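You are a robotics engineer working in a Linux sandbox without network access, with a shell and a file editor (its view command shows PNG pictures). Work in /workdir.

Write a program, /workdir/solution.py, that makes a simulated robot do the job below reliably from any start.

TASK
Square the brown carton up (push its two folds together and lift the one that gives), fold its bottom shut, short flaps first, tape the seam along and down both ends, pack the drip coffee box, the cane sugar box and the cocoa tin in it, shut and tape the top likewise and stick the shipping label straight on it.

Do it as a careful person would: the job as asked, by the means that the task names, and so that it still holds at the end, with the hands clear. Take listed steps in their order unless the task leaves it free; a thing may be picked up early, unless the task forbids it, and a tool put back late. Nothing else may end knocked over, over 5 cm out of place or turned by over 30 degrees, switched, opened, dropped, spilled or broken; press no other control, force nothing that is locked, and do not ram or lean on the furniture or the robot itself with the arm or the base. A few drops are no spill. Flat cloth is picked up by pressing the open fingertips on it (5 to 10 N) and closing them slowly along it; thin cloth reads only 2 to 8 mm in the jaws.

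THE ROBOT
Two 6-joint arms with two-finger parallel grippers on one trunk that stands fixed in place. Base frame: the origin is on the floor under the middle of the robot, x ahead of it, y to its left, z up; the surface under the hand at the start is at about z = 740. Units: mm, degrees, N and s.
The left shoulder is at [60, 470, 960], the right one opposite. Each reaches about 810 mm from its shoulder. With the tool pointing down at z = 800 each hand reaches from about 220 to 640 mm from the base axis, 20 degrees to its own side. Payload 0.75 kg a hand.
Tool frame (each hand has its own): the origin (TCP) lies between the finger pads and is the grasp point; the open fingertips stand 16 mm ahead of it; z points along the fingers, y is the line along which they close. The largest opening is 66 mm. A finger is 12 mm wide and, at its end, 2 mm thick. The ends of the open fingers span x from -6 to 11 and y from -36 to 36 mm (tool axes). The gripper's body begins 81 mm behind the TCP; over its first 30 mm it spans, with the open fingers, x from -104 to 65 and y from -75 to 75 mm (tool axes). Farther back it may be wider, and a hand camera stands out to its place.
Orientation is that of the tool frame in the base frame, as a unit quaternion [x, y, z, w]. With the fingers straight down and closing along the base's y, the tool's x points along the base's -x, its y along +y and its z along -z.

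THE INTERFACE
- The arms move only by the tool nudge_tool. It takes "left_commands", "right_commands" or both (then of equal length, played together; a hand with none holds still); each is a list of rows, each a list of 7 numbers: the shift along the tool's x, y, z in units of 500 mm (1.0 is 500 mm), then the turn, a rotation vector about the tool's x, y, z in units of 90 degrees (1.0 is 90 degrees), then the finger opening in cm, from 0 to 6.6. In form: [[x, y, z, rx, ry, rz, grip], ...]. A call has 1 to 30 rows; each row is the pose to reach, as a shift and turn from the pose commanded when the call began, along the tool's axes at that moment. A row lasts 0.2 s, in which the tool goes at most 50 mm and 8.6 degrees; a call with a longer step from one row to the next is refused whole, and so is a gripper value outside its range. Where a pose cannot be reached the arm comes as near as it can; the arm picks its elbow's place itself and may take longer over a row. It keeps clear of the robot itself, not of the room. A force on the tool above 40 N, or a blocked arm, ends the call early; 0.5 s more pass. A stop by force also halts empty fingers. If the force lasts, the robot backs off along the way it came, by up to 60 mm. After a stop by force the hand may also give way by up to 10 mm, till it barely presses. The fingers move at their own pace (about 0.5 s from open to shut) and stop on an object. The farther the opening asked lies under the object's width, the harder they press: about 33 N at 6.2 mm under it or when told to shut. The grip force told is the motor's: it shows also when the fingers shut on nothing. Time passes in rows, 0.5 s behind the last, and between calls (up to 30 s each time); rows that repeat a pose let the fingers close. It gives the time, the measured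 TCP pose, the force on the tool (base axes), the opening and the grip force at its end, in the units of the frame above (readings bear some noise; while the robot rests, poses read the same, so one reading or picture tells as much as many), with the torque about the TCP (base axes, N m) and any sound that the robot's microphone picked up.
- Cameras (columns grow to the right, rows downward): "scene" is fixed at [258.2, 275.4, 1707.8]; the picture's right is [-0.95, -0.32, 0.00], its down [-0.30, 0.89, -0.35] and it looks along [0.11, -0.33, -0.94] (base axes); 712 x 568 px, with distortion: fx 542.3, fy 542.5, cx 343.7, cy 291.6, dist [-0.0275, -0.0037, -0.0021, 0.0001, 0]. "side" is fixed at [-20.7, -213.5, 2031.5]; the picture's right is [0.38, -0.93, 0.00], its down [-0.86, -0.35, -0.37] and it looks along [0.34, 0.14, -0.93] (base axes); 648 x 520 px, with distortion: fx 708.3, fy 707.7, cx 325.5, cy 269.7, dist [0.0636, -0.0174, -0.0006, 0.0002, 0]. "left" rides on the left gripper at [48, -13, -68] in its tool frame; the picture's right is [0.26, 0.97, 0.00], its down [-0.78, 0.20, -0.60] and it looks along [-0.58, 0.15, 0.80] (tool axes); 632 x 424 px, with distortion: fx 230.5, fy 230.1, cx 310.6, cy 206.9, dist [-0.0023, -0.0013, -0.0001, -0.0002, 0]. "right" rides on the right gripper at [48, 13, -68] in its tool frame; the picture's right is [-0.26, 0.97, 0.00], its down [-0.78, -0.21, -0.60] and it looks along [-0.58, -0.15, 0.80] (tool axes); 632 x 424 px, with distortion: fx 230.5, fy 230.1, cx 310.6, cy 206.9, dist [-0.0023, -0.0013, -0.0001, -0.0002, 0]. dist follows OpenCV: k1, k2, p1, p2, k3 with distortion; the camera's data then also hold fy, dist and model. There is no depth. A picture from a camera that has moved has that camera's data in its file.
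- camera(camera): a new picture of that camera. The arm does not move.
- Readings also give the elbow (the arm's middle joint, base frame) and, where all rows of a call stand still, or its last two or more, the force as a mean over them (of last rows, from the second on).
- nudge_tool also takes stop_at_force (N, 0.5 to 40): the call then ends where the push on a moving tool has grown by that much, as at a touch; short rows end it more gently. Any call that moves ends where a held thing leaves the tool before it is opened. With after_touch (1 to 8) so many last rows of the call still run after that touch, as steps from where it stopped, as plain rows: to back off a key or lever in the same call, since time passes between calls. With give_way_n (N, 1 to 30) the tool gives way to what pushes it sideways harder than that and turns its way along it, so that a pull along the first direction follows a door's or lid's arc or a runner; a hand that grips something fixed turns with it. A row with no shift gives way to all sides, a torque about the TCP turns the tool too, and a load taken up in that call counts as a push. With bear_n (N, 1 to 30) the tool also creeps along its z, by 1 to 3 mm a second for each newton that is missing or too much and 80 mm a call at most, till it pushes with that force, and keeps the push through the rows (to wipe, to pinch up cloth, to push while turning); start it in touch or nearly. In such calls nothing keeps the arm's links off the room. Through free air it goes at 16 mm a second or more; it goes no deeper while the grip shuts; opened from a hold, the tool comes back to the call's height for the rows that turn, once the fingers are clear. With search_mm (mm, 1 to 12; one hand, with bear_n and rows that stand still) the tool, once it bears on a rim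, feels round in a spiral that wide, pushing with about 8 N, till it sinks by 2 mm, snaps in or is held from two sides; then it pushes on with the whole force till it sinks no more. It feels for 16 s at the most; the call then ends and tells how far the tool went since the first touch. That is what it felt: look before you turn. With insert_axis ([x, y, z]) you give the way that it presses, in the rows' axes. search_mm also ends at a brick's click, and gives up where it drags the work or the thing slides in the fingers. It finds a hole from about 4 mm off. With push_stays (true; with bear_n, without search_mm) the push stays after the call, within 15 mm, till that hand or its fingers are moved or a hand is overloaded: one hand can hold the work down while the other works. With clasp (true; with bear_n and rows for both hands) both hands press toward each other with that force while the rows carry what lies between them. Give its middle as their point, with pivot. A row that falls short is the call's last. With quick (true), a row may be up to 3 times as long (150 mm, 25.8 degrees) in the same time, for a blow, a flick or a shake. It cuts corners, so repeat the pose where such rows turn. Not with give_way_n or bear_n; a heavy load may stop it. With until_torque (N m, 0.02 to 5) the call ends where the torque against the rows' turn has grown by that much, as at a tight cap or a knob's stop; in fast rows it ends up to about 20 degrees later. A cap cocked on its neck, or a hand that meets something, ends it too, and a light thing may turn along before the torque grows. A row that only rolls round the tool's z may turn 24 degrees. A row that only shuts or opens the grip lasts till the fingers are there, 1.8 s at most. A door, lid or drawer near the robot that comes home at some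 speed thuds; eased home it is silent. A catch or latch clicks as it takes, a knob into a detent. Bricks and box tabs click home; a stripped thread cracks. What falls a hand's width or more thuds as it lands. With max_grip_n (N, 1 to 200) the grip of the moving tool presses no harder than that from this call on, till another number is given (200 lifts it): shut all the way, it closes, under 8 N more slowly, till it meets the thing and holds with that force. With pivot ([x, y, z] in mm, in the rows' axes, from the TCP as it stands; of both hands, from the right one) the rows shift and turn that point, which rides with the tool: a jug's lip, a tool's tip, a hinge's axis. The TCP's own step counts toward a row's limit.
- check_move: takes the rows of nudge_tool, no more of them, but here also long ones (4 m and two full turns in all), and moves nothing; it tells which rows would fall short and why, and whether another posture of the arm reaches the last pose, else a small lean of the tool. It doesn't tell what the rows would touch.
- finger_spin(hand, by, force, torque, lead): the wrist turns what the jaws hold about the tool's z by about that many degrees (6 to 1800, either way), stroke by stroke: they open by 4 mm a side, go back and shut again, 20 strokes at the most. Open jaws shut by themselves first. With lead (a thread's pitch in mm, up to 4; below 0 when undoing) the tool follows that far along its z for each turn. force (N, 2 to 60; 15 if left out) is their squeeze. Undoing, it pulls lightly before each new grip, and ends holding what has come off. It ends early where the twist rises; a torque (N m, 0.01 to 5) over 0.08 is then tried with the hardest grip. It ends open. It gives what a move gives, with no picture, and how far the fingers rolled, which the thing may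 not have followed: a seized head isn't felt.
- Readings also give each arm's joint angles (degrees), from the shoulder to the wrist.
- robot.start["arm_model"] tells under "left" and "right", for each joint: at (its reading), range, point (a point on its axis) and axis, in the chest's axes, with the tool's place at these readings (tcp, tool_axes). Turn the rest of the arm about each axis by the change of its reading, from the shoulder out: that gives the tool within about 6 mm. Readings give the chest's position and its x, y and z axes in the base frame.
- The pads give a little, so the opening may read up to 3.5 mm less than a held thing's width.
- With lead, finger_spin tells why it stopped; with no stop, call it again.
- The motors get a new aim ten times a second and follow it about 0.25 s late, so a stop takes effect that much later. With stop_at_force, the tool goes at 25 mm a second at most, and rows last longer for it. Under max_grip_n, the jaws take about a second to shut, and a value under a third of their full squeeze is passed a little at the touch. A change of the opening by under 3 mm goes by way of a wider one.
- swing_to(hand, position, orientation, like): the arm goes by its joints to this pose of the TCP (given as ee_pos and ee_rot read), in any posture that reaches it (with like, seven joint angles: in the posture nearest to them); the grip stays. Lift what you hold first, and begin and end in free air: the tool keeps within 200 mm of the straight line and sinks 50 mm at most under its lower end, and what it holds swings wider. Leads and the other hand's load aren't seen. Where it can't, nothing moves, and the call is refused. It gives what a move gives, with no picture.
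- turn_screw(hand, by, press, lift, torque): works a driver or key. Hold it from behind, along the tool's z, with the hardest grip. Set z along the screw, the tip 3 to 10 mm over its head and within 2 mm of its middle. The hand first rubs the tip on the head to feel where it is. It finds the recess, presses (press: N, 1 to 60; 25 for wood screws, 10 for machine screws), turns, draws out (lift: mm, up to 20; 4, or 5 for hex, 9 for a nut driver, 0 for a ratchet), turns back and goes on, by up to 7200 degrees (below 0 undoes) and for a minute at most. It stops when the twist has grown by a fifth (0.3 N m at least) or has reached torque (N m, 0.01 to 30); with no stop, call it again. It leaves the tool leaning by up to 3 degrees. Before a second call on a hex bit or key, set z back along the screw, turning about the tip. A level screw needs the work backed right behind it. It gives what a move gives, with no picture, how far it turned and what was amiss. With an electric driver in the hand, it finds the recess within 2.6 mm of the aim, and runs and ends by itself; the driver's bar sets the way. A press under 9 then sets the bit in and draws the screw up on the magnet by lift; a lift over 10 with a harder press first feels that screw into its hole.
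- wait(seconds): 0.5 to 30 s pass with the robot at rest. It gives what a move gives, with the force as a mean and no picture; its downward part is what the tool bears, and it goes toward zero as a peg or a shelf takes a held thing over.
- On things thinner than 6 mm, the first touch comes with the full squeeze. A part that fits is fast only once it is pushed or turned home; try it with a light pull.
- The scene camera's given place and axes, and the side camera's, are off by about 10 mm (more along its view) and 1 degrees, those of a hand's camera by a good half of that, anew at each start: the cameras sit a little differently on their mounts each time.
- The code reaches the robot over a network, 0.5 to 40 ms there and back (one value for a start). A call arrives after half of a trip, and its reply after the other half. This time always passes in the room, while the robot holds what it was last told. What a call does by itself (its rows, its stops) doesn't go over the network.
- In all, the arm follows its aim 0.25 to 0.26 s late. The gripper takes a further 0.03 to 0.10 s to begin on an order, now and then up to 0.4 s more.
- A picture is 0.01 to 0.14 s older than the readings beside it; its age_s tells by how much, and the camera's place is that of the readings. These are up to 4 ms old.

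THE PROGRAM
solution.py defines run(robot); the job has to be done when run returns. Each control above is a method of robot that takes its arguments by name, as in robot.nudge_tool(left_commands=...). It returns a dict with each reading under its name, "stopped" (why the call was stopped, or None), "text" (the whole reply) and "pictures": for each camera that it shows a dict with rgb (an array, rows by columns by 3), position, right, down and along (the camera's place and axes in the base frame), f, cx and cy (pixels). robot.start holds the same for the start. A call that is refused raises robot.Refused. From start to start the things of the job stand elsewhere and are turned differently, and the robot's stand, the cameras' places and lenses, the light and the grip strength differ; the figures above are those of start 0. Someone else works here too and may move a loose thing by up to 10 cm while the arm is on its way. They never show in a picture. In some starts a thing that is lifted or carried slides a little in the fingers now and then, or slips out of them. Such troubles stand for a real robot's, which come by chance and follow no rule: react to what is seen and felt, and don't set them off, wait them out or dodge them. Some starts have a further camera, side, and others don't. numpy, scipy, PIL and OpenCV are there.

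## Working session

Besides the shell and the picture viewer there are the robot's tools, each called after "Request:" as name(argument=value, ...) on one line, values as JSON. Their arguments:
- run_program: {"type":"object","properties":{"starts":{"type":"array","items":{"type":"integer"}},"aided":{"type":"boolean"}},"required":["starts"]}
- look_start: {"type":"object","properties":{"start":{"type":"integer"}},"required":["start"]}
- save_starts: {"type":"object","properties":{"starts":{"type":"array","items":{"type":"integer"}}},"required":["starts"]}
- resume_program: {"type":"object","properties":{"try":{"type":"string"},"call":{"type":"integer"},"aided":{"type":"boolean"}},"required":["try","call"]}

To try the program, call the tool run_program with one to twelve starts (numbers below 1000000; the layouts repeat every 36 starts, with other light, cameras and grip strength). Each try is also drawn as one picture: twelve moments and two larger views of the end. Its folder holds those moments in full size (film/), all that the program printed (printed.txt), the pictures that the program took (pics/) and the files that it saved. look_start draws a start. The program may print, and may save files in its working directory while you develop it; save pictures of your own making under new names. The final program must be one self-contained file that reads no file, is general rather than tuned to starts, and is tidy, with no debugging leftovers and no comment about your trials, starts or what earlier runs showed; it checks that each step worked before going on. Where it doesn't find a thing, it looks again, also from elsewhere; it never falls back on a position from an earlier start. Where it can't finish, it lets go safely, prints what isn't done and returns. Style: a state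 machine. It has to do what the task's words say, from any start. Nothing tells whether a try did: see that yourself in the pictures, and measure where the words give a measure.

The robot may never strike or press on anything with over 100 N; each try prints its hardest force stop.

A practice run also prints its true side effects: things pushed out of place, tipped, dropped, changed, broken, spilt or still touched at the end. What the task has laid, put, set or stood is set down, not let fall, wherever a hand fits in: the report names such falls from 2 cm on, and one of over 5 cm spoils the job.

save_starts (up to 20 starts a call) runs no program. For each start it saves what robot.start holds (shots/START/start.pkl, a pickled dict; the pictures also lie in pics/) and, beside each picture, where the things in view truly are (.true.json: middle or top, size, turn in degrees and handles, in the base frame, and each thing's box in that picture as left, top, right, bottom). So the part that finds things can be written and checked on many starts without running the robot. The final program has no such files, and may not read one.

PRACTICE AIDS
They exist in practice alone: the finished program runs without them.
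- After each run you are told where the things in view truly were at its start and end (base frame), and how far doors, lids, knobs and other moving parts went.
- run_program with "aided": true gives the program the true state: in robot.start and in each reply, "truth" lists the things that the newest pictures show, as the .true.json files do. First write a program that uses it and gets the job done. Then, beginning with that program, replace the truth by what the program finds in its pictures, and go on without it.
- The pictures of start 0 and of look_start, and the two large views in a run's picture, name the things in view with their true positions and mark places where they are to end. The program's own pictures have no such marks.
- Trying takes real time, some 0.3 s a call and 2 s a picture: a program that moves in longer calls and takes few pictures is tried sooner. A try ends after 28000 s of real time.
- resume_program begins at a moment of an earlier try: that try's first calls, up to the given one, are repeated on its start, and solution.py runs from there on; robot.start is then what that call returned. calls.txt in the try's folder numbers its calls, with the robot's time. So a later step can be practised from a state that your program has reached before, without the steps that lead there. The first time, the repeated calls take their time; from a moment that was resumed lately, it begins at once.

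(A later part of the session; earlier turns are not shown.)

```bash
cd /workdir && ls src tools && wc -l src/*.py && cat tools/b.sh && cat src/i_job.py
```

```text
src:
a_math.py
b_arm.py
c_vision.py
d_shapes.py
e_eyes.py
f_folding.py
g_taping.py
h_goods.py
i_job.py

tools:
b.sh
cal1.py
cal2.py
cam.py
col.py
crop.py
dry.py
ed.py
ends.py
fingers.py
gunturn.py
jf.py
jf2.py
jf3.py
last.sh
layout.py
maxf.py
mk.sh
montage.py
o.sh
out.sh
s.sh
slips.py
taperr.py
v.py
vis0.py
   122 src/a_math.py
   401 src/b_arm.py
   221 src/c_vision.py
   143 src/d_shapes.py
   144 src/e_eyes.py
   222 src/f_folding.py
   300 src/g_taping.py
   144 src/h_goods.py
   706 src/i_job.py
  2403 total
# tools/b.sh ['python settings']  -> solution.py with the harness;  tools/b.sh final -> without
cd /workdir; if [ "$1" = final ]; then cat src/*.py > solution.py; else (cat src/*.py dev/harness.py; echo "$1") > solution.py; fi; python3 -m py_compile solution.py
# ----------------------------------------------------------------------------------------------- the job

WORK_HEADING = -56
AWAY_FROM_FEEDER = vec(365, -105, WORK_HEADING)
STRAIGHT, SPLAYED, FOLDED, SHUT = (0, 0, 0, 0), (-31, -31, -24, -24), (78, 78, 52, 52), (90, 90, 90, 90)
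TRIES, SETBACKS = 4, 5

# Where each good goes along the carton, the hand's pitch for it, its grip off the middle and its slant coming down:
# the two boxes lie on each other in one half, the tin stands in the other half.
PACKING = {COFFEE: (-42, 85, 28, 14), SUGAR: (-42, 85, 28, 14), TIN: (55, 70, 0, -8)}
SWINGS = {COFFEE: (0, 180), SUGAR: (0, 180), TIN: (0, 35, -35, 70, -70)}

# The state to go on with after a setback; the others are simply tried again.
AFTER_SETBACK = {"square": "find_carton", "stand_up": "find_carton", "shut": "check_flaps", "hold": "check_flaps",
                 "check_flaps": "find_carton", "tape": "check_gun", "turn_over": "check_turn",
                 "pack": "check_packing", "stick_label": "check_label", "check_label": "stick_label"}
AFTER_GIVING_UP = {"check_gun": "check_tape"}   # giving up any other state ends the job


class Scene:
    """Where the things were last seen, and how to find them again."""

    def __init__(self, hands, eyes):
        self.hands, self.eyes = hands, eyes
        self.carton = vec(420, -150, -90)       # place and heading
        self.on_flaps, self.flaps = True, STRAIGHT
        self.outline, self.offsets = None, []   # the carton's last sighting, and the fixed camera's glances at it
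        self.goods = {name: Block(430, 130, 0, *good.size[:2], TABLE + good.size[2]) for name, good in GOODS.items()}
        self.label, self.gun = Frame(520, 190, 0), Frame(390, -550, 10)   # the gun's frame is its handle's

    @property
    def middle(self):
        return ON_FLAPS if self.on_flaps else ON_BOTTOM

    @property
    def creases(self):
        """The standing carton's frame at the height of the upper short flaps' creases."""
        return Frame(*self.carton, self.middle + SHORT_CREASE)

    @property
    def top(self):
        return Frame(*self.carton, self.middle + 52.5)

    def see_shape(self, what, guesses, height, arms):
        """Find the carton in one of the shapes guessed, each with its further unknowns; returns those as seen."""
        def seek(pictures):
            return best_of(find(shape, np.r_[self.carton, unknowns], pictures, 280) for shape, unknowns in guesses)

        self.outline = self.eyes.locate(what, seek, vec(*self.carton[:2], height), 410, arms, 0.7)
        self.carton = self.outline.x[:3].copy()
        return self.outline.x[3:]

    def see_flat(self):
        self.see_shape("flat carton", [(FLAT_CARTON, [])], TABLE, [self.hands.right])
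        self.hands.blocks["carton"] = Block(*self.carton, 362, 253, TABLE + 12)
        return Frame(*self.carton)

    def see_tube(self):
        """Find the opened carton; returns the angle between its walls."""
        self.hands.blocks["carton"] = Block(*self.carton, 230, 253, TABLE + 157)
        return self.see_shape("opened carton", [(TUBE, [90])], TABLE + 80, self.hands.arms)[0]

    def see_carton(self, arms=None):
        """Find the standing carton and how its flaps lean."""
        self.block_carton()
        guess = standing_carton(self.on_flaps), [0, *self.flaps, *[0] * 4 * self.on_flaps]
        x = self.see_shape("carton", [guess], self.middle + 15, arms or self.hands.arms)
        self.carton[2] += x[0] / 2
        self.flaps = np.minimum(x[1:5], 90)
        self.block_carton()
        return self.creases

    def block_carton(self):
        outward = FLAP * max(0, -cos_sin(min(self.flaps))[1])
        top = self.middle + LONG_CREASE + FLAP * max(cos_sin(angle)[0] for angle in self.flaps)
        self.hands.blocks["carton"] = Block(*self.carton, 2 * (OUTER_LENGTH + outward), 2 * (OUTER_WIDTH + outward), top)

    def glance(self):
        """How far the fixed camera shows the carton from its last sighting; None if it does not show it well."""
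        (shape, x), picture = self.outline[:2], self.eyes.overview()
        sighting = find(shape, x, [picture], 170)
        if sighting.quality < 0.6 or abs(wrap(sighting.x[2] - x[2], 180)) > 45:
            return None
        shown, meant = (shape.hulls(place)[0].mean(0) for place in (sighting.x, x))
        return (picture.on_plane(picture.project(shown[None], sighting.nudges[0])[0], shown[2]) - meant)[:2]

    def still_there(self):
        """Just before the hands touch the carton: see that nobody has moved it. The fixed camera has an error of its
        own, so only an offset unlike all earlier ones counts."""
        if (offset := self.glance()) is not None:
            unlike = min((norm(offset - earlier) for earlier in self.offsets), default=0)
            self.offsets.append(offset)
            if unlike > 22:
                raise Setback("the carton has been moved")

    def see_tape(self):
        """Look along the seam from both ends; returns each of the tape's spots' contrast to the card."""
        shape, x = self.outline[:2]
        contrast = np.full(len(TAPE_SPOTS), -1.0)
        for views in SEAM_VIEWS:
            for arm, view in zip(self.hands.arms, views):
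                picture = self.eyes.look(arm, self.creases.at(z=-20), 370, view)
                if picture and (sighting := fit(shape, x, [picture])).quality > 0.6:
                    top = Frame(*sighting.x[:3], self.middle + 52)
                    contrast = np.maximum(contrast, tape_contrast(picture, top, sighting.nudges[0]))
            if contrast.min() > TAPE_CONTRAST:
                break
        return contrast

    def seek_good(self, name, pictures, within=350):
        """Seek a good on either side, with some doubt about the side that it did not lie on last."""
        good, sightings = self.goods[name], []
        length, width, height = *2 * good.half, good.top - TABLE
        for size, doubt in (((length, width, height), 0), ((length, height, width), 0.12)):
            sighting = find(good_shape(name, size), vec(*good.origin[:2], good.heading), pictures, within)
            sightings.append(sighting._replace(quality=sighting.quality - doubt))
        return best_of(sightings)

    def see_good(self, name, sighting=None, enough=0.8):
        if sighting is None or sighting.quality < enough:
            sighting = self.eyes.locate(name, lambda pictures: self.seek_good(name, pictures),
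                                        self.goods[name].at(z=TABLE + 20), 280, [self.hands.left])
        length, width, height = np.ptp(sighting.shape.hulls(NONE)[0], axis=0).round()
        self.goods[name] = self.hands.blocks[name] = Block(*sighting.x, length, width, TABLE + height)

    def in_carton(self, name):
        """Look into the open carton: whether enough of a good's colour shows there."""
        box = self.creases
        for view in (VIEWS[3], VIEWS[0], VIEWS[4]):
            if picture := self.eyes.look(self.hands.left, box.origin, 270, view):
                opening = picture.filled(picture.silhouette([box.place(cuboid((-100, 100), (-70, 70), (0,)))]))
                if (picture.mask(GOODS[name].colour) & opening).sum() > 0.012 * opening.sum():
                    return True
        return False

    def seek_label(self, pictures, expected, height, within, check=None):
        return best_of(find(rigid(colour, LABEL, height, 180), vec(*expected.origin[:2], expected.heading), pictures,
                            within, check) for colour in ("white", "light"))

    def see_label(self, picture=None):
        def seek(pictures):
            return self.seek_label(pictures, self.label, LABEL_HEIGHT, 260, on_feeder)

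        if picture is None or (sighting := seek([picture])).quality < 0.8:
            sighting = self.eyes.locate("label", seek, self.label.at(z=LABEL_HEIGHT), 280, [self.hands.left])
        self.label = Frame(*sighting.x[:2], wrap(sighting.x[2], 180))
        self.hands.blocks["feeder"] = Block(*self.label.at(21)[:2], self.label.heading, 142, 120, LABEL_HEIGHT)

    def label_still_there(self):
        self.still_there()
        sighting = self.seek_label([self.eyes.snap(self.hands.left)], self.label, LABEL_HEIGHT, 130, on_feeder)
        if sighting.quality > 0.6 and norm(sighting.x[:2] - self.label.origin[:2]) > 12:
            raise Setback("the label has been moved")

    def place_gun(self, x):
        self.gun = Frame(*x)
        self.hands.blocks["gun"] = Block(*self.gun.at(89, 17)[:2], self.gun.heading, 307, 110, TABLE + 58)

    def see_gun(self, picture=None):
        def seek(pictures):
            return find(LYING_GUN, vec(*self.gun.origin[:2], self.gun.heading), pictures, 600)

        if picture is None or (sighting := seek([picture])).quality < 0.7:
            sighting = self.eyes.locate("tape gun", seek, self.gun.at(60, 12, GUN_HEIGHT), 300, [self.hands.right], 0.7)
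        self.place_gun(sighting.x)

    def see_gun_pose(self):
        """Find the gun however it has come to rest; returns how."""
        def seek(pictures):
            for handle, check in GUN_POSES.values():
                sighting = find(handle, vec(*self.gun.origin[:2], self.gun.heading), pictures, 450, check)
                if sighting.quality > 0.65:
                    break
            roll = Frame(*sighting.x, GUN_HEIGHT).place(GUN_RED[1] - GUN_HANDLE)
            in_view = pictures[0].sample(pictures[0].value > 45, roll).mean() > 0.85
            return sighting if in_view else sighting._replace(quality=min(sighting.quality, 0.45))

        sighting = self.eyes.locate("tape gun", seek, self.gun.at(90, 17, GUN_HEIGHT), 370, [self.hands.right])
        self.place_gun(sighting.x)
        return next(pose for pose, (handle, _) in GUN_POSES.items() if handle is sighting.shape)


class Job:
    """The state machine. Each state is a method that looks, acts, checks, and returns the name of the next state."""

    def __init__(self, robot):
        self.hands = Hands(robot)
        self.eyes = Eyes(self.hands)
        self.scene = Scene(self.hands, self.eyes)
        self.state = "calibrate"
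        self.setbacks = Counter()
        self.todo = ["squaring the carton", "shutting the bottom", "taping the bottom",
                     *(f"packing the {name}" for name in GOODS), "shutting the top", "taping the top", "the label"]
        self.flat_place = self.bottom_place = self.pack_place = None
        self.gun_home = self.gun_rest = self.gun_way = None   # its place, the hand's pose there, and the way up
        self.gun_out, self.strip, self.bare = False, None, None

    def run(self):
        while self.state:
            self.advance()
        self.clear_hands()
        if undone := self.todo + ["putting the tape gun back"] * self.gun_out:
            print("Not done:", ", ".join(undone))

    def advance(self):
        try:
            self.state = getattr(self, self.state)()
        except (Setback, self.hands.robot.Refused) as setback:
            print(f"{self.state}: {setback}")
            again = AFTER_SETBACK.get(self.state, self.state)
            self.state = again if self.may_repeat(self.state) else AFTER_GIVING_UP.get(self.state)
            self.clear_hands()

    def repeats(self, what):
        """How often something was repeated since the last step got done."""
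        return self.setbacks[what, len(self.todo)]

    def may_repeat(self, what, times=SETBACKS):
        self.setbacks[what, len(self.todo)] += 1
        return self.repeats(what) <= times

    def done(self, step):
        if step in self.todo:
            self.todo.remove(step)

    @property
    def side(self):
        return "bottom" if self.scene.on_flaps else "top"

    def clear_hands(self):
        """Back out, put down what is held and go to rest, as far as that can be done."""
        hands = self.hands
        for step in (self.back_out, self.put_gun_back, self.put_good_down,
                     lambda: hands.rest(hands.left), lambda: hands.rest(hands.right)):
            try:
                step()
            except (Setback, hands.robot.Refused) as setback:
                print("clearing the hands:", setback)

    def back_out(self):
        hands = self.hands
        for arm in hands.arms:
            if hands.gap(arm) < 8:
                arm.holding = None
        low = [arm for arm in hands.arms if arm.holding in GOODS or not arm.holding and hands.clearance(arm, arm.q) < 20]
        if low:
            ways = {arm: arm.goal.pushing(NONE) for arm in low}
            back = {arm: pose.shifted(-25 * pose.R[:, 2]) for arm, pose in ways.items()}
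            hands.move(**{arm.name: [ways[arm], back[arm], back[arm].shifted(90 * Z)] for arm in low}, step=12)

    # ---- getting ready

    def calibrate(self):
        for arm in self.hands.arms:
            self.hands.rest(arm)
        self.scene.see_flat()
        self.hands.rest(self.hands.right)
        self.scene.outline = self.eyes.calibrate(self.scene.carton)
        self.scene.carton = self.scene.outline.x.copy()
        self.scene.still_there()
        return "survey"

    def survey(self):
        """Find the other things, and choose places for the work that keep clear of the feeder and the gun."""
        scene = self.scene
        picture = self.eyes.look(self.hands.left, vec(440, 150, TABLE), 430, VIEWS[0])
        for name in GOODS:
            scene.see_good(name, scene.seek_good(name, [picture]))
            self.eyes.bare |= scene.goods[name].beside(self.eyes.cells) < 20
        scene.see_label(picture)
        self.eyes.look(self.hands.left, vec(400, 300, TABLE), 400, VIEWS[3])
        scene.see_gun()
        self.gun_home = scene.gun
        self.flat_place = self.free_place(385, -115, 100, (-85, -75, -95), [(0, 430, 310), (-10, 640, 190)])
        self.bottom_place = self.free_place(378, -55, 60, (WORK_HEADING,), [(0, 290, 230)])
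        self.pack_place = self.free_place(375, -20, 30, (WORK_HEADING,), [(0, 270, 210)])
        self.pack_place[2] += ramp(self.pack_place[1], (-50, 0), (-20, 6))   # the far end has to stay in the gun's reach
        return "clear_table"

    def free_place(self, x, y, leeway, headings, footprints):
< truncated lines 332-428 >
...(far * toward(good.heading + turned) for far in (60, 90, 120) for turned in turns), key=merit)
        drag_good(self.hands, name, good, shift)
        good.origin = good.origin + shift
        self.scene.see_good(name)

    def carry(self, arm, name, ways, target, look_at_target=None):
        """Reach for a good, look at it from close by, take it and set it down on the frame that target() gives."""
        hands, scene = self.hands, self.scene
        arm.tip = TIP
        for _ in range(TRIES):
            if scene.goods[name].gap(hands.blocks["feeder"]) < 0:
                hands.rest(hands.right)
                self.pull_clear(name)
            before = scene.goods[name]
            hands.rest(hands.other(arm))
            path = hands.enter(arm, self.carry_paths(arm, name, ways, target()), ("carton", name))
            hands.move_one(arm, path[1], step=25)
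            sighting = scene.seek_good(name, [self.eyes.snap(arm)], 130)
            if sighting.quality > 0.5 and norm(sighting.x[:2] - before.origin[:2]) < 15:
                break
            hands.move_one(arm, path[0], step=25)
            hands.rest(hands.right)
            scene.see_good(name, sighting)
        else:
            raise Setback(f"the {name} does not stay where it was seen")
        scene.see_good(name, sighting, 0.5)
        good = scene.goods[name]
        way = min(ways, key=lambda way: arm.goal.steps_to(carry_path(arm, good, target(), way)[1], 20, 6))
        pick_up(hands, arm, name, carry_path(arm, good, target(), way), 2 * good.half[1])
        del hands.blocks[name]
        if look_at_target:
            look_at_target()
        set_down(hands, arm, carry_path(arm, good, target(), way), 2 * good.half[1])

    def put_good_down(self):
        """Set a good that is still in a hand down on a free spot."""
        hands = self.hands
        for arm, free_spot in zip(hands.arms, (self.bare_spot, self.middle_spot)):
            if (name := arm.holding) in GOODS:
                spot, pitch = free_spot(name), -math.degrees(math.asin(arm.goal.R[2, 2]))
                target = Frame(*spot.origin[:2], spot.heading, TABLE)
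                path = carry_path(arm, spot, target, Way(pitch, 0, 0, 0, 0, TABLE + 202))
                hands.move_one(arm, arm.goal.shifted(max(0, path[6].p[2] - arm.goal.p[2]) * Z))
                set_down(hands, arm, path, 2 * spot.half[1])
                self.scene.goods[name] = hands.blocks[name] = spot

    def lay_out(self):
        """Drag the flat carton to where both hands reach its folds."""
        self.hands.rest(self.hands.left)
        for _ in range(TRIES):
            flat = self.scene.see_flat()
            miss = self.scene.carton - self.flat_place
            if norm(miss[:2]) < 18 and abs(miss[2]) < 7:
                return "square"
            drag_flat(self.hands, flat, Frame(*self.flat_place))
        raise Setback("the flat carton does not go to its place")

    # ---- squaring and standing up

    def square(self):
        flat = Frame(*self.scene.carton)
        crease = spring_open(self.hands, flat, self.scene.still_there)
        self.scene.carton = vec(*flat.at(-63)[:2], flat.heading)
        bend_over(self.hands, crease, flat.heading, 14)
        return "stand_up"

    def stand_up(self):
        """Turn the squared carton onto its top flaps."""
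        angle = self.scene.see_tube()
        tube = Frame(*self.scene.carton)
        if angle < 80:
            bend_over(self.hands, tube.at(105, 0, TABLE + 2.5), tube.heading, angle)
            raise Setback("the carton had sprung back")
        self.done("squaring the carton")
        start, end = tube.at(75 * cos_sin(angle)[0])[:2], self.bottom_place
        keys = [(*start, TABLE + 88, tube.heading, 0, 21), (*start, TABLE + 183, tube.heading, 0, 7),
                (*(start + end[:2]) / 2, TABLE + 175, (tube.heading + end[2]) / 2, -45, 0),
                (*end[:2], ON_FLAPS + 50, end[2], -90, 3.5), (*end[:2], ON_FLAPS - 1, end[2], -90, 7)]
        plans = plan_clasp(self.hands, [(keys, (45,)), (keys, (-45,))])
        if min(plan.room for plan in plans) < -1 and self.may_repeat("shifting", 2):
            self.shift_carton(self.free_place(385, -55, 60, (-88,), [(0, 250, 290)]), TABLE + 88)
            return "stand_up"
        clasp_and_carry(self.hands, plans, self.scene.still_there)
        self.scene.carton, self.scene.flaps = end.copy(), STRAIGHT
        return "shut"

    def find_carton(self):
        """See how the carton lies after a setback, and go on from there."""
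        scene = self.scene
        if "shutting the bottom" not in self.todo:
            return "check_flaps"
        self.hands.blocks["carton"] = Block(*scene.carton, 330, 330, TABLE + 255)
        standing = standing_carton(True), [0, *scene.flaps, *STRAIGHT]
        scene.see_shape("carton", [(FLAT_CARTON, []), (TUBE, [90]), (TUBE, [50]), standing], TABLE + 80, self.hands.arms)
        if scene.outline.shape is FLAT_CARTON:
            return "lay_out"
        return "stand_up" if scene.outline.shape is TUBE else "check_flaps"

    def shift_carton(self, place, height):
        """Carry the carton, as it is, to another place, holding it at some height."""
        start = self.scene.carton
        keys = [(*pose[:2], height + z, pose[2], 0, 25) for pose, z in ((start, 0), (start, 15), (place, 15), (place, -1))]
        clasp_and_carry(self.hands, plan_clasp(self.hands, [(keys, (0, 180))]), self.scene.still_there)
        self.scene.carton = place.copy()

    def at_work_place(self):
        """Look at the standing carton, and carry it back to its place if it has strayed."""
        scene, place = self.scene, self.bottom_place if self.scene.on_flaps else self.pack_place
        for _ in range(2):
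            box = scene.see_carton()
            if norm(scene.carton[:2] - place[:2]) < 40 and abs(scene.carton[2] - place[2]) < 15:
                return box
            self.shift_carton(place, scene.middle)
        return scene.see_carton()

    # ---- shutting and taping

    def shut(self):
        box = self.at_work_place()
        fold_flaps(self.hands, box, self.scene.flaps, 114 if self.scene.on_flaps else 104, self.scene.still_there)
        self.scene.flaps = FOLDED
        return "check_flaps"

    def check_flaps(self):
        """The long flaps have to lie over the short ones; if not, they are opened and folded again."""
        self.at_work_place()
        long_flaps = self.scene.flaps[2:]
        if min(long_flaps) > 25:
            self.bare = np.ones(len(TAPE_SPOTS), bool)
            return "hold"
        if not self.may_repeat("folding", 3):
            return None
        return "splay" if max(long_flaps) > 8 else "shut"

    def hold(self):
        hands, scene = self.hands, self.scene
        hold_shut(hands, scene.creases)
        scene.flaps = SHUT
        scene.see_carton([hands.right])
        if hands.tip(hands.left)[2] > scene.creases.origin[2] + 19:
            raise Setback("the flaps do not go down")
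        self.done(f"shutting the {self.side}")
        return "tape"

    def take_gun(self):
        """Returns the grip on it."""
        hands, scene, arm = self.hands, self.scene, self.hands.right

        def approach():
            lifts = [gun_lift(scene.gun, twist, x) for twist in (0, 7, 14, 21, 28) for x in (520, 545)]
            return hands.enter(arm, [[lift[0].shifted(130 * Z).opened(OPEN), lift[0].shifted(30 * Z).opened(46), *lift]
                                     for lift in lifts], ("gun",))

        arm.tip = TIP
        for _ in range(TRIES):
            approach()
            before = scene.gun.origin
            scene.see_gun(self.eyes.snap(arm))
            if norm(scene.gun.origin - before) < 20:
                break
        _, above, *lift = approach()
        hands.move(right=above)
        hands.move(right=lift[0].shifted(3 * Z).opened(above.grip), step=6)
        hands.feel_down(arm)
        if hands.tip(arm)[2] > TABLE + 15:
            raise Setback("a finger has landed on the gun")
        lift = [pose.shifted((hands.tip(arm)[2] - TABLE) * Z) for pose in lift]
        hands.move(right=lift[0].opened(above.grip), rows=3)
        grip_handle(hands)
        if not self.gun_rest:
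            self.gun_home, self.gun_rest = scene.gun, lift[0]
        arm.holding, self.gun_way, self.gun_out = "gun", lift[1:2], True
        hands.move(right=lift[1], step=15)
        grip = shifted_grip(GUN_GRIP, measure_grip(self.eyes, GUN_GRIP, vec(8, 4, 1, 2)))
        self.gun_way = lift[1:]
        hands.move(right=lift[2:-2])
        bear_gun(arm, GUN_GRIP)
        hands.move(right=lift[-2:], step=15)
        return grip

    def put_gun_back(self):
        hands, arm = self.hands, self.hands.right
        if arm.holding == "gun":
            way = self.gun_way[::-1]
            if self.strip:
                self.strip.leave()
            hands.move(right=way[0], step=30)
            hands.move(right=way[:2], step=15)
            arm.load, arm.tip = None, TIP
            hands.move(right=[*way[2:], self.gun_rest], step=15)
            arm.holding = None
            hands.grip(arm, 46)
            hands.move(right=arm.goal.shifted(130 * Z), step=30)
        arm.load = self.strip = None

    def tape(self):
        hands = self.hands
        self.strip = TapeRun(self.eyes, self.scene.creases, self.take_gun(), self.bare)
        self.strip.up_the_end()
        self.strip.along_the_seam()
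        self.strip.down_the_end()
        self.put_gun_back()
        hands.move(left=hands.left.goal.pushing(NONE).shifted(70 * Z))
        return "check_gun"

    def check_gun(self):
        """The gun has to lie as it was found; one that has slipped from the fingers is laid back."""
        pose = self.scene.see_gun_pose()
        gun, home = self.scene.gun, self.gun_home
        self.gun_out = bool(pose != "hub up" or norm(gun.at(90) - home.at(90)) > 45
                            or abs(wrap(gun.heading - home.heading)) > 25)
        if not self.gun_out or not self.may_repeat("laying the gun back"):
            return "check_tape"
        if pose == "on edge":
            tip_gun_over(self.hands, gun)
        else:
            rehang_gun(self.hands, gun, home, pose == "hub down")
            self.scene.gun = home
        return "check_gun"

    def check_tape(self):
        """Tape again while there are gaps."""
        self.at_work_place()
        if min(self.scene.flaps[2:]) < 75:
            return "check_flaps" if self.may_repeat("taping", 3) else None
        contrast = self.scene.see_tape()
        self.bare = (contrast >= 0) & (contrast < TAPE_CONTRAST)
        if not self.bare.any():
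            self.done(f"taping the {self.side}")
        elif self.may_repeat("taping", 3):
            return "hold"
        elif self.bare.sum() > 3:
            return None
        return "turn_over" if self.scene.on_flaps else "stick_label"

    # ---- packing

    def turn_over(self):
        scene = self.scene
        (*start, heading), end = scene.carton, self.pack_place
        near_feeder = Block(*end[:2], -65, 230, 320).gap(self.hands.blocks["feeder"]) < 0
        high, rolls = ON_FLAPS + (110 if near_feeder else 55), (0, 20, -20, 45, -45, 135, -135, 160, -160, 180)
        options = [([(*start, ON_FLAPS, heading, 0, pitch), (*(start + end[:2]) / 2, high, -65, 0, 10),
                     (*end[:2], high, -65, way, 10), (*end[:2], ON_BOTTOM + 1, end[2], way, 25)], rolls)
                   for way in (180, -180) for pitch in (15, 28)]
        clasp_and_carry(self.hands, plan_clasp(self.hands, options), scene.still_there)
        scene.carton, scene.on_flaps, scene.flaps = end.copy(), False, STRAIGHT
        return "splay"

    def check_turn(self):
        """After a setback in turning the carton over, see whether its taped side is still up."""
        scene = self.scene
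        self.hands.blocks["carton"] = Block(*scene.carton, 330, 330, TABLE + 180)
        scene.see_shape("carton", [(standing_carton(True), [0, *SHUT, *STRAIGHT])], TABLE + 80, self.hands.arms)
        if scene.see_tape()[3:-3].max() > 2 * TAPE_CONTRAST:
            return "turn_over"
        scene.on_flaps, scene.flaps = False, STRAIGHT
        return "splay"

    @property
    def unpacked(self):
        return [name for name in GOODS if f"packing the {name}" in self.todo]

    def splay(self):
        box = self.at_work_place()
        splay_flaps(self.hands, box, self.scene.flaps, self.scene.still_there)
        self.scene.flaps = SPLAYED
        return "pack" if self.unpacked and not self.scene.on_flaps else "shut"

    def pack(self):
        hands, scene, name = self.hands, self.scene, self.unpacked[0]
        u, pitch, off_centre, slant = PACKING[name]
        floor = 7 + (scene.goods[COFFEE].top if name == SUGAR else TABLE)
        ways = [Way(pitch, swing, 0, off_centre, slant, TABLE + 202) for swing in SWINGS[name]]

        def target():
            return Frame(*scene.creases.at(u)[:2], scene.carton[2], floor)

        def look_at_target():
            scene.see_carton([hands.right])
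            hands.rest(hands.right)

        awkward = (self.repeats("pack") > 1 + self.repeats("parking") or self.in_the_way(name, 15)
                   or self.room_to_carry(hands.left, name, ways, target(), 6) < 1
                   or self.room_to_carry(hands.left, name, ways, target()) < -5)
        if awkward and self.may_repeat("parking", 3):
            self.park(name)
            return "pack"
        self.carry(hands.left, name, ways, target, look_at_target)
        return "check_packing"

    def check_packing(self):
        name = self.unpacked[0]
        if self.scene.in_carton(name):
            self.hands.blocks.pop(name, None)
            self.done(f"packing the {name}")
        else:
            self.scene.see_good(name)
            if not self.may_repeat("packing"):
                return None
        return "pack" if self.unpacked else "shut"

    # ---- the label

    def stick_label(self):
        def see_top():
            scene.see_carton([hands.right])
            return scene.top

        hands, scene = self.hands, self.scene
        scene.see_label()
        if hands.plan(hands.left, label_paths(scene.label, scene.top), ("feeder",)).room < -2:
            self.pack_place = AWAY_FROM_FEEDER
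            self.at_work_place()
        lay_label(hands, label_paths(scene.label, scene.top), scene.label_still_there, see_top)
        return "check_label"

    def check_label(self):
        scene = self.scene
        box = self.at_work_place()
        meant = Frame(*box.at(0, LABEL_SIDE)[:2], box.heading)
        x = self.eyes.locate("label on the carton", lambda pictures: scene.seek_label(pictures, meant, ON_BOTTOM + 53, 70),
                             meant.at(z=ON_BOTTOM + 53), 260, [self.hands.left], 0.7).x
        if abs(x[2] - box.heading) < 8:
            self.done("the label")
        return None


def run(robot):
    Job(robot).run()
```

```bash
cd /workdir && cat src/h_goods.py
```

```text
# ------------------------------------------------------------------------------------- goods and label

# How a good is taken and put: the hand's pitch, its heading from a box's length or else from the arm's own plane,
# how far it may be askew to a box, how far from the middle it grips, how far along from the place it comes down,
# and how high it carries.
Way = namedtuple("Way", "pitch swing skew off_centre slant height")
GRIP_DEPTH = 14


def taking_heading(arm, good):
    """The hand lies along a box, and in the arm's own plane for the tin."""
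    own = heading_of(good.origin - arm.shoulder)
    return own + wrap(good.heading - own, 180) * (good.half[0] != good.half[1])


def carry_path(arm, good, target, way):
    """The hand's poses to take a good from above and to set it down on the target frame."""
    def at(point, heading, grip, flatter=0):
        return arm.pose(point, way.pitch - flatter, heading, 0, grip)

    def high(point, heading, grip):
        return at(point * LEVEL + way.height * Z + hold, heading, grip, ramp(way.pitch, (55, 0), (70, 14)))

    width, hold = 2 * good.half[1], (good.top - TABLE - GRIP_DEPTH) * Z
    own, along = heading_of(good.origin - arm.shoulder), taking_heading(arm, good) + way.swing
    taken, put = along + np.clip(wrap(own - along), -way.skew, way.skew), target.heading
    middle = good.at(z=TABLE) + hold
    here = middle + way.off_centre * toward(along)
    there, over = target.at(way.off_centre) + hold, target.at(way.off_centre + way.slant) + hold
    wide, loose = min(OPEN, width + 20 + way.skew), width + 10
    view = middle + pitched(taken, way.pitch) @ vec(15, 0, -62)
    return [at(view * LEVEL + (middle[2] + 120) * Z, taken, OPEN, 12), at(view, taken, OPEN),
            at(here + 24 * Z, taken, wide), at(here, taken, wide),
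            at(here + 20 * Z, taken, 0), high(here, taken, 0), high(over, put, 0), at(over + 85 * Z, put, 0),
            at(over + 14 * Z, put, 0), at(there + 10 * Z, put, 0), at(there, put, 0),
            at(there + 18 * Z, put, loose), at(over + 85 * Z, put, loose), high(over, put, OPEN)]


def pick_up(hands, arm, name, path, width):
    """Where a finger lands on the good, try again a little to one side."""
    for aside in (0, 5, -5):
        above, around = (pose.shifted(aside * pose.R[:, 1]) for pose in path[2:4])
        hands.move_one(arm, above, rows=3)
        hands.move_one(arm, around, step=8)
        if hands.lag(arm)[2] < GRIP_DEPTH - 5:
            break
        hands.move_one(arm, above)
    else:
        raise Setback(f"a finger has landed on the {name}")
    hands.grip(arm, 0, 5)
    if not width - 6 < hands.gap(arm) < width + 5:
        hands.grip(arm, OPEN)
        raise Setback(f"the {name} is not in the fingers")
    arm.holding = name
    hands.move_one(arm, path[4:7], step=25)


def drag_good(hands, name, good, shift):
    """Drag a good over the table under the left hand's fingertips."""
    def path(pitch, swing):
        above = arm.pose(good.at(z=good.top + 8), pitch, heading_of(good.origin - arm.shoulder) + swing, grip=0)
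        back = above.shifted(-60 * above.R[:, 2])
        return [back.shifted(60 * Z), back, above, above.shifted(shift), above.shifted(shift + 90 * Z)]

    arm = hands.left
    arm.tip = TIP
    poses = hands.enter(arm, [path(pitch, swing) for pitch in (50, 38, 28) for swing in (0, 25, -25, 45)], (name,))
    hands.move(left=poses[1:3], step=12)
    hands.feel_down(arm)
    on_top = arm.goal.shifted(hands.lag(arm)[2] * Z).pushing(2 * unit(shift) - 6 * Z)
    hands.move(left=[on_top, on_top.shifted(shift)], step=8)
    hands.move(left=poses[3:])


def set_down(hands, arm, path, width):
    hands.move_one(arm, path[6:8], step=25)
    hands.move_one(arm, path[8:11], step=10)
    name, arm.holding = arm.holding, None
    if hands.gap(arm) < width - 8:
        raise Setback(f"the {name} has slipped out")
    hands.grip(arm, width + 10)
    hands.move_one(arm, path[11:], step=20)


LABEL_SIDE = 39   # from the seam to the label's middle
LABEL_GRIPS = list(itertools.product((0, -20, -40, -60), (90, -90)))   # the hand's skew and roll


def on_label(frame, u, v, z, pitch, opening, grip):
    R = turn(frame.heading * Z) @ turn(pitch * Y) @ pitched(grip[0], 0, grip[1])
    return Pose(frame.at(u, v, z) - R @ TIP, R, opening, NONE)


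def peeling(label, grip):
    keys = [(-30, 90, 30), (-25, 25, 30), (-20, 0, 30), (15, 0, 30), (14, 12, 0), (8, 30, 0), (-10, 60, 0), (-40, 120, 0)]
    return [on_label(label, u - 50, 0, LABEL_HEIGHT + z, 20, opening, grip) for u, z, opening in keys]


def laying(top, grip):
    keys = [(-44, 90, 0), (-40, 35, 0), (-38, 12, 0), (-75, 12, 14), (-120, 80, 30)]
    return [on_label(top, u, LABEL_SIDE, z, 25, opening, grip) for u, z, opening in keys]


def label_paths(label, top):
    return [peeling(label, grip) + laying(top, grip)[:2] for grip in LABEL_GRIPS]


def lay_label(hands, paths, arrived, see_top):
    """Peel the label off by its free end, lay it on the carton's top beside the seam and press it down all over."""
    def fingers(u, z, press=0):
        return right.pose(top.at(u, LABEL_SIDE, z), 62, top.heading + 90, 0, 0, -press * Z, LOWER_EDGE)

    left, right = hands.arms
    left.tip, right.tip = TIP, LOWER_EDGE
    hands.rest(right)
    path = hands.enter(left, paths, ("feeder",))
    arrived()
    hands.move(left=path[1:3], step=15)
    hands.move(left=path[3], step=8)
    hands.grip(left, 0, 5)
    hands.move(left=path[4:7], step=6)
    hands.move(left=path[7], step=15)
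    top = see_top()
    hands.rest(right)
    path = laying(top, next(grip for grip, other in zip(LABEL_GRIPS, paths) if other is path))
    hands.move(left=path[0], step=15)
    waiting = fingers(90, 90).shifted(-80 * top.v)
    hands.enter(right, [[waiting, fingers(20, 1), fingers(-45, 1)]])
    hands.move(left=path[1], right=waiting, step=8)
    hands.move(left=path[2], step=5)
    hands.move(right=fingers(20, 30), step=30)
    hands.move(right=fingers(20, 0, 6), step=5)
    hands.grip(left, 14)
    hands.move(left=path[3], step=5)
    hands.move(left=path[4])
    hands.move(right=fingers(20, 12))
    for u in (6, -8, -22, -34, -45, 32, 43):
        for v in (-18, 18):
            hands.move(right=[fingers(u, z, press).shifted(v * top.v) for z, press in ((12, 0), (2, 0), (0, 7), (0, 7))],
                       step=12)
            hands.move(right=fingers(u, 12).shifted(v * top.v))
    hands.move(right=waiting)
```

```bash
cd /workdir && sed -n 300,435p src/i_job.py
```

```text
        return min(585 - norm((good.origin - arm.shoulder) * LEVEL), *map(hand.gap, flaps), *map(good.gap, zones))

    def in_the_way(self, name, leeway):
        """Whether a good lacks room, and a bare spot has more."""
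        room = self.spare_room(self.scene.goods[name])
        return room < -leeway and room < self.spare_room(self.bare_spot(name)) - 15

    def clear_table(self):
        """Move the goods that are in the way to the left, the nearest first."""
        goods, shoulder = self.scene.goods, self.hands.left.shoulder
        for name in sorted(GOODS, key=lambda name: norm(goods[name].origin - shoulder)):
            if self.in_the_way(name, 5) and self.may_repeat(name, 4):
                self.park(name)
                return "clear_table"
        return "lay_out"

    def spots(self, name, *ranges):
        """The places in these ranges of x, y and heading, each with the gap that a good there leaves to other things;
        the fingers widen upward, so beside a taller thing it counts for less."""
        good = self.scene.goods[name]
        others = [block for other, block in self.hands.blocks.items() if other != name]
        for place in itertools.product(*ranges):
            spot = Block(*place, *2 * good.half, good.top)
            yield spot, min(spot.gap(other) - np.clip(0.3 * (other.top - spot.top), 0, 15) for other in others)

    def bare_spot(self, name):
        def merit(spot, gap):
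            room = min(8, spot.samples()[:, 0].min() - 270, 2 * (gap - 28))
            off_table = 1 - self.eyes.bare[spot.beside(self.eyes.cells) < 8].mean()
            if room < -60 or off_table > 0.3:
                return -math.inf
            askew = abs(spot.heading - heading_of(spot.origin - self.hands.left.shoulder))
            liking = spot.origin[1] - 0.3 * spot.origin[0] - askew
            return min(room, self.spare_room(spot)) - 300 * off_table + liking / 50

        spots = self.spots(name, range(300, 600, 20), range(190, 420, 15), (-90, -45, 0))
        return max(spots, key=lambda spot: merit(*spot))[0]

    def middle_spot(self, name):
        """A free spot that both hands reach well."""
        spots = self.spots(name, range(330, 480, 20), range(-20, 140, 20), (20, 45))
        return max(spots, key=lambda spot: 5 * min(spot[1], 35) - norm(spot[0].origin - (380, 30, 0)))[0]

    def carry_paths(self, arm, name, ways, target):
        return [carry_path(arm, self.scene.goods[name], target, way) for way in ways]

    def room_to_carry(self, arm, name, ways, target, steps=None):
        paths = [path[:steps] for path in self.carry_paths(arm, name, ways, target)]
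        return self.hands.plan(arm, paths, ("carton", name)).room

    def park(self, name):
        """Carry a good to a bare spot; one that the left hand cannot take, the right hand brings nearer."""
        def on_table(spot):
            return Frame(*spot.origin[:2], spot.heading, TABLE)

        hands, scene = self.hands, self.scene
        ways = [Way(pitch, swing, skew, 0, 0, TABLE + 105)
                for skew in (0, 18) for pitch in (85, 70, 55, 42) for swing in SWINGS[name]]
        arm, spot = hands.left, self.bare_spot(name)
        if (room := self.room_to_carry(arm, name, ways, on_table(spot), 6)) < 3:
            middle = self.middle_spot(name)
            if self.room_to_carry(hands.right, name, ways, on_table(middle)) > room + 1:
                arm, spot = hands.right, middle
        self.carry(arm, name, ways, lambda: on_table(spot))
        scene.goods[name] = hands.blocks[name] = spot
        hands.rest(hands.right)

    def pull_clear(self, name):
        """Drag a good out from under the label or from beside the feeder; a lying tin only along its axis."""
        def merit(shift):
            halfway, there = (Block(*(good.origin + shift * part)[:2], good.heading, *2 * good.half) for part in (.5, 1))
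            gaps = [min(map(spot.gap, others)) for spot in (halfway, there)]
            return 3 * min(gaps[0], 0) + min(gaps[1], 35) - norm(shift) / 20 - norm(there.origin - (400, 200, 0)) / 20

        good = self.scene.goods[name]
        others = [block for other, block in self.hands.blocks.items() if other != name]
        turns = (90, -90) if name == TIN and good.half[0] != good.half[1] else range(0, 360, 30)
        shift = max((far * toward(good.heading + turned) for far in (60, 90, 120) for turned in turns), key=merit)
        drag_good(self.hands, name, good, shift)
        good.origin = good.origin + shift
        self.scene.see_good(name)

    def carry(self, arm, name, ways, target, look_at_target=None):
        """Reach for a good, look at it from close by, take it and set it down on the frame that target() gives."""
        hands, scene = self.hands, self.scene
        arm.tip = TIP
        for _ in range(TRIES):
            if scene.goods[name].gap(hands.blocks["feeder"]) < 0:
                hands.rest(hands.right)
                self.pull_clear(name)
            before = scene.goods[name]
            hands.rest(hands.other(arm))
            path = hands.enter(arm, self.carry_paths(arm, name, ways, target()), ("carton", name))
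            hands.move_one(arm, path[1], step=25)
            sighting = scene.seek_good(name, [self.eyes.snap(arm)], 130)
            if sighting.quality > 0.5 and norm(sighting.x[:2] - before.origin[:2]) < 15:
                break
            hands.move_one(arm, path[0], step=25)
            hands.rest(hands.right)
            scene.see_good(name, sighting)
        else:
            raise Setback(f"the {name} does not stay where it was seen")
        scene.see_good(name, sighting, 0.5)
        good = scene.goods[name]
        way = min(ways, key=lambda way: arm.goal.steps_to(carry_path(arm, good, target(), way)[1], 20, 6))
        pick_up(hands, arm, name, carry_path(arm, good, target(), way), 2 * good.half[1])
        del hands.blocks[name]
        if look_at_target:
            look_at_target()
        set_down(hands, arm, carry_path(arm, good, target(), way), 2 * good.half[1])

    def put_good_down(self):
        """Set a good that is still in a hand down on a free spot."""
        hands = self.hands
        for arm, free_spot in zip(hands.arms, (self.bare_spot, self.middle_spot)):
            if (name := arm.holding) in GOODS:
                spot, pitch = free_spot(name), -math.degrees(math.asin(arm.goal.R[2, 2]))
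                target = Frame(*spot.origin[:2], spot.heading, TABLE)
                path = carry_path(arm, spot, target, Way(pitch, 0, 0, 0, 0, TABLE + 202))
                hands.move_one(arm, arm.goal.shifted(max(0, path[6].p[2] - arm.goal.p[2]) * Z))
                set_down(hands, arm, path, 2 * spot.half[1])
                self.scene.goods[name] = hands.blocks[name] = spot

    def lay_out(self):
        """Drag the flat carton to where both hands reach its folds."""
        self.hands.rest(self.hands.left)
        for _ in range(TRIES):
            flat = self.scene.see_flat()
            miss = self.scene.carton - self.flat_place
            if norm(miss[:2]) < 18 and abs(miss[2]) < 7:
                return "square"
            drag_flat(self.hands, flat, Frame(*self.flat_place))
        raise Setback("the flat carton does not go to its place")

    # ---- squaring and standing up
```

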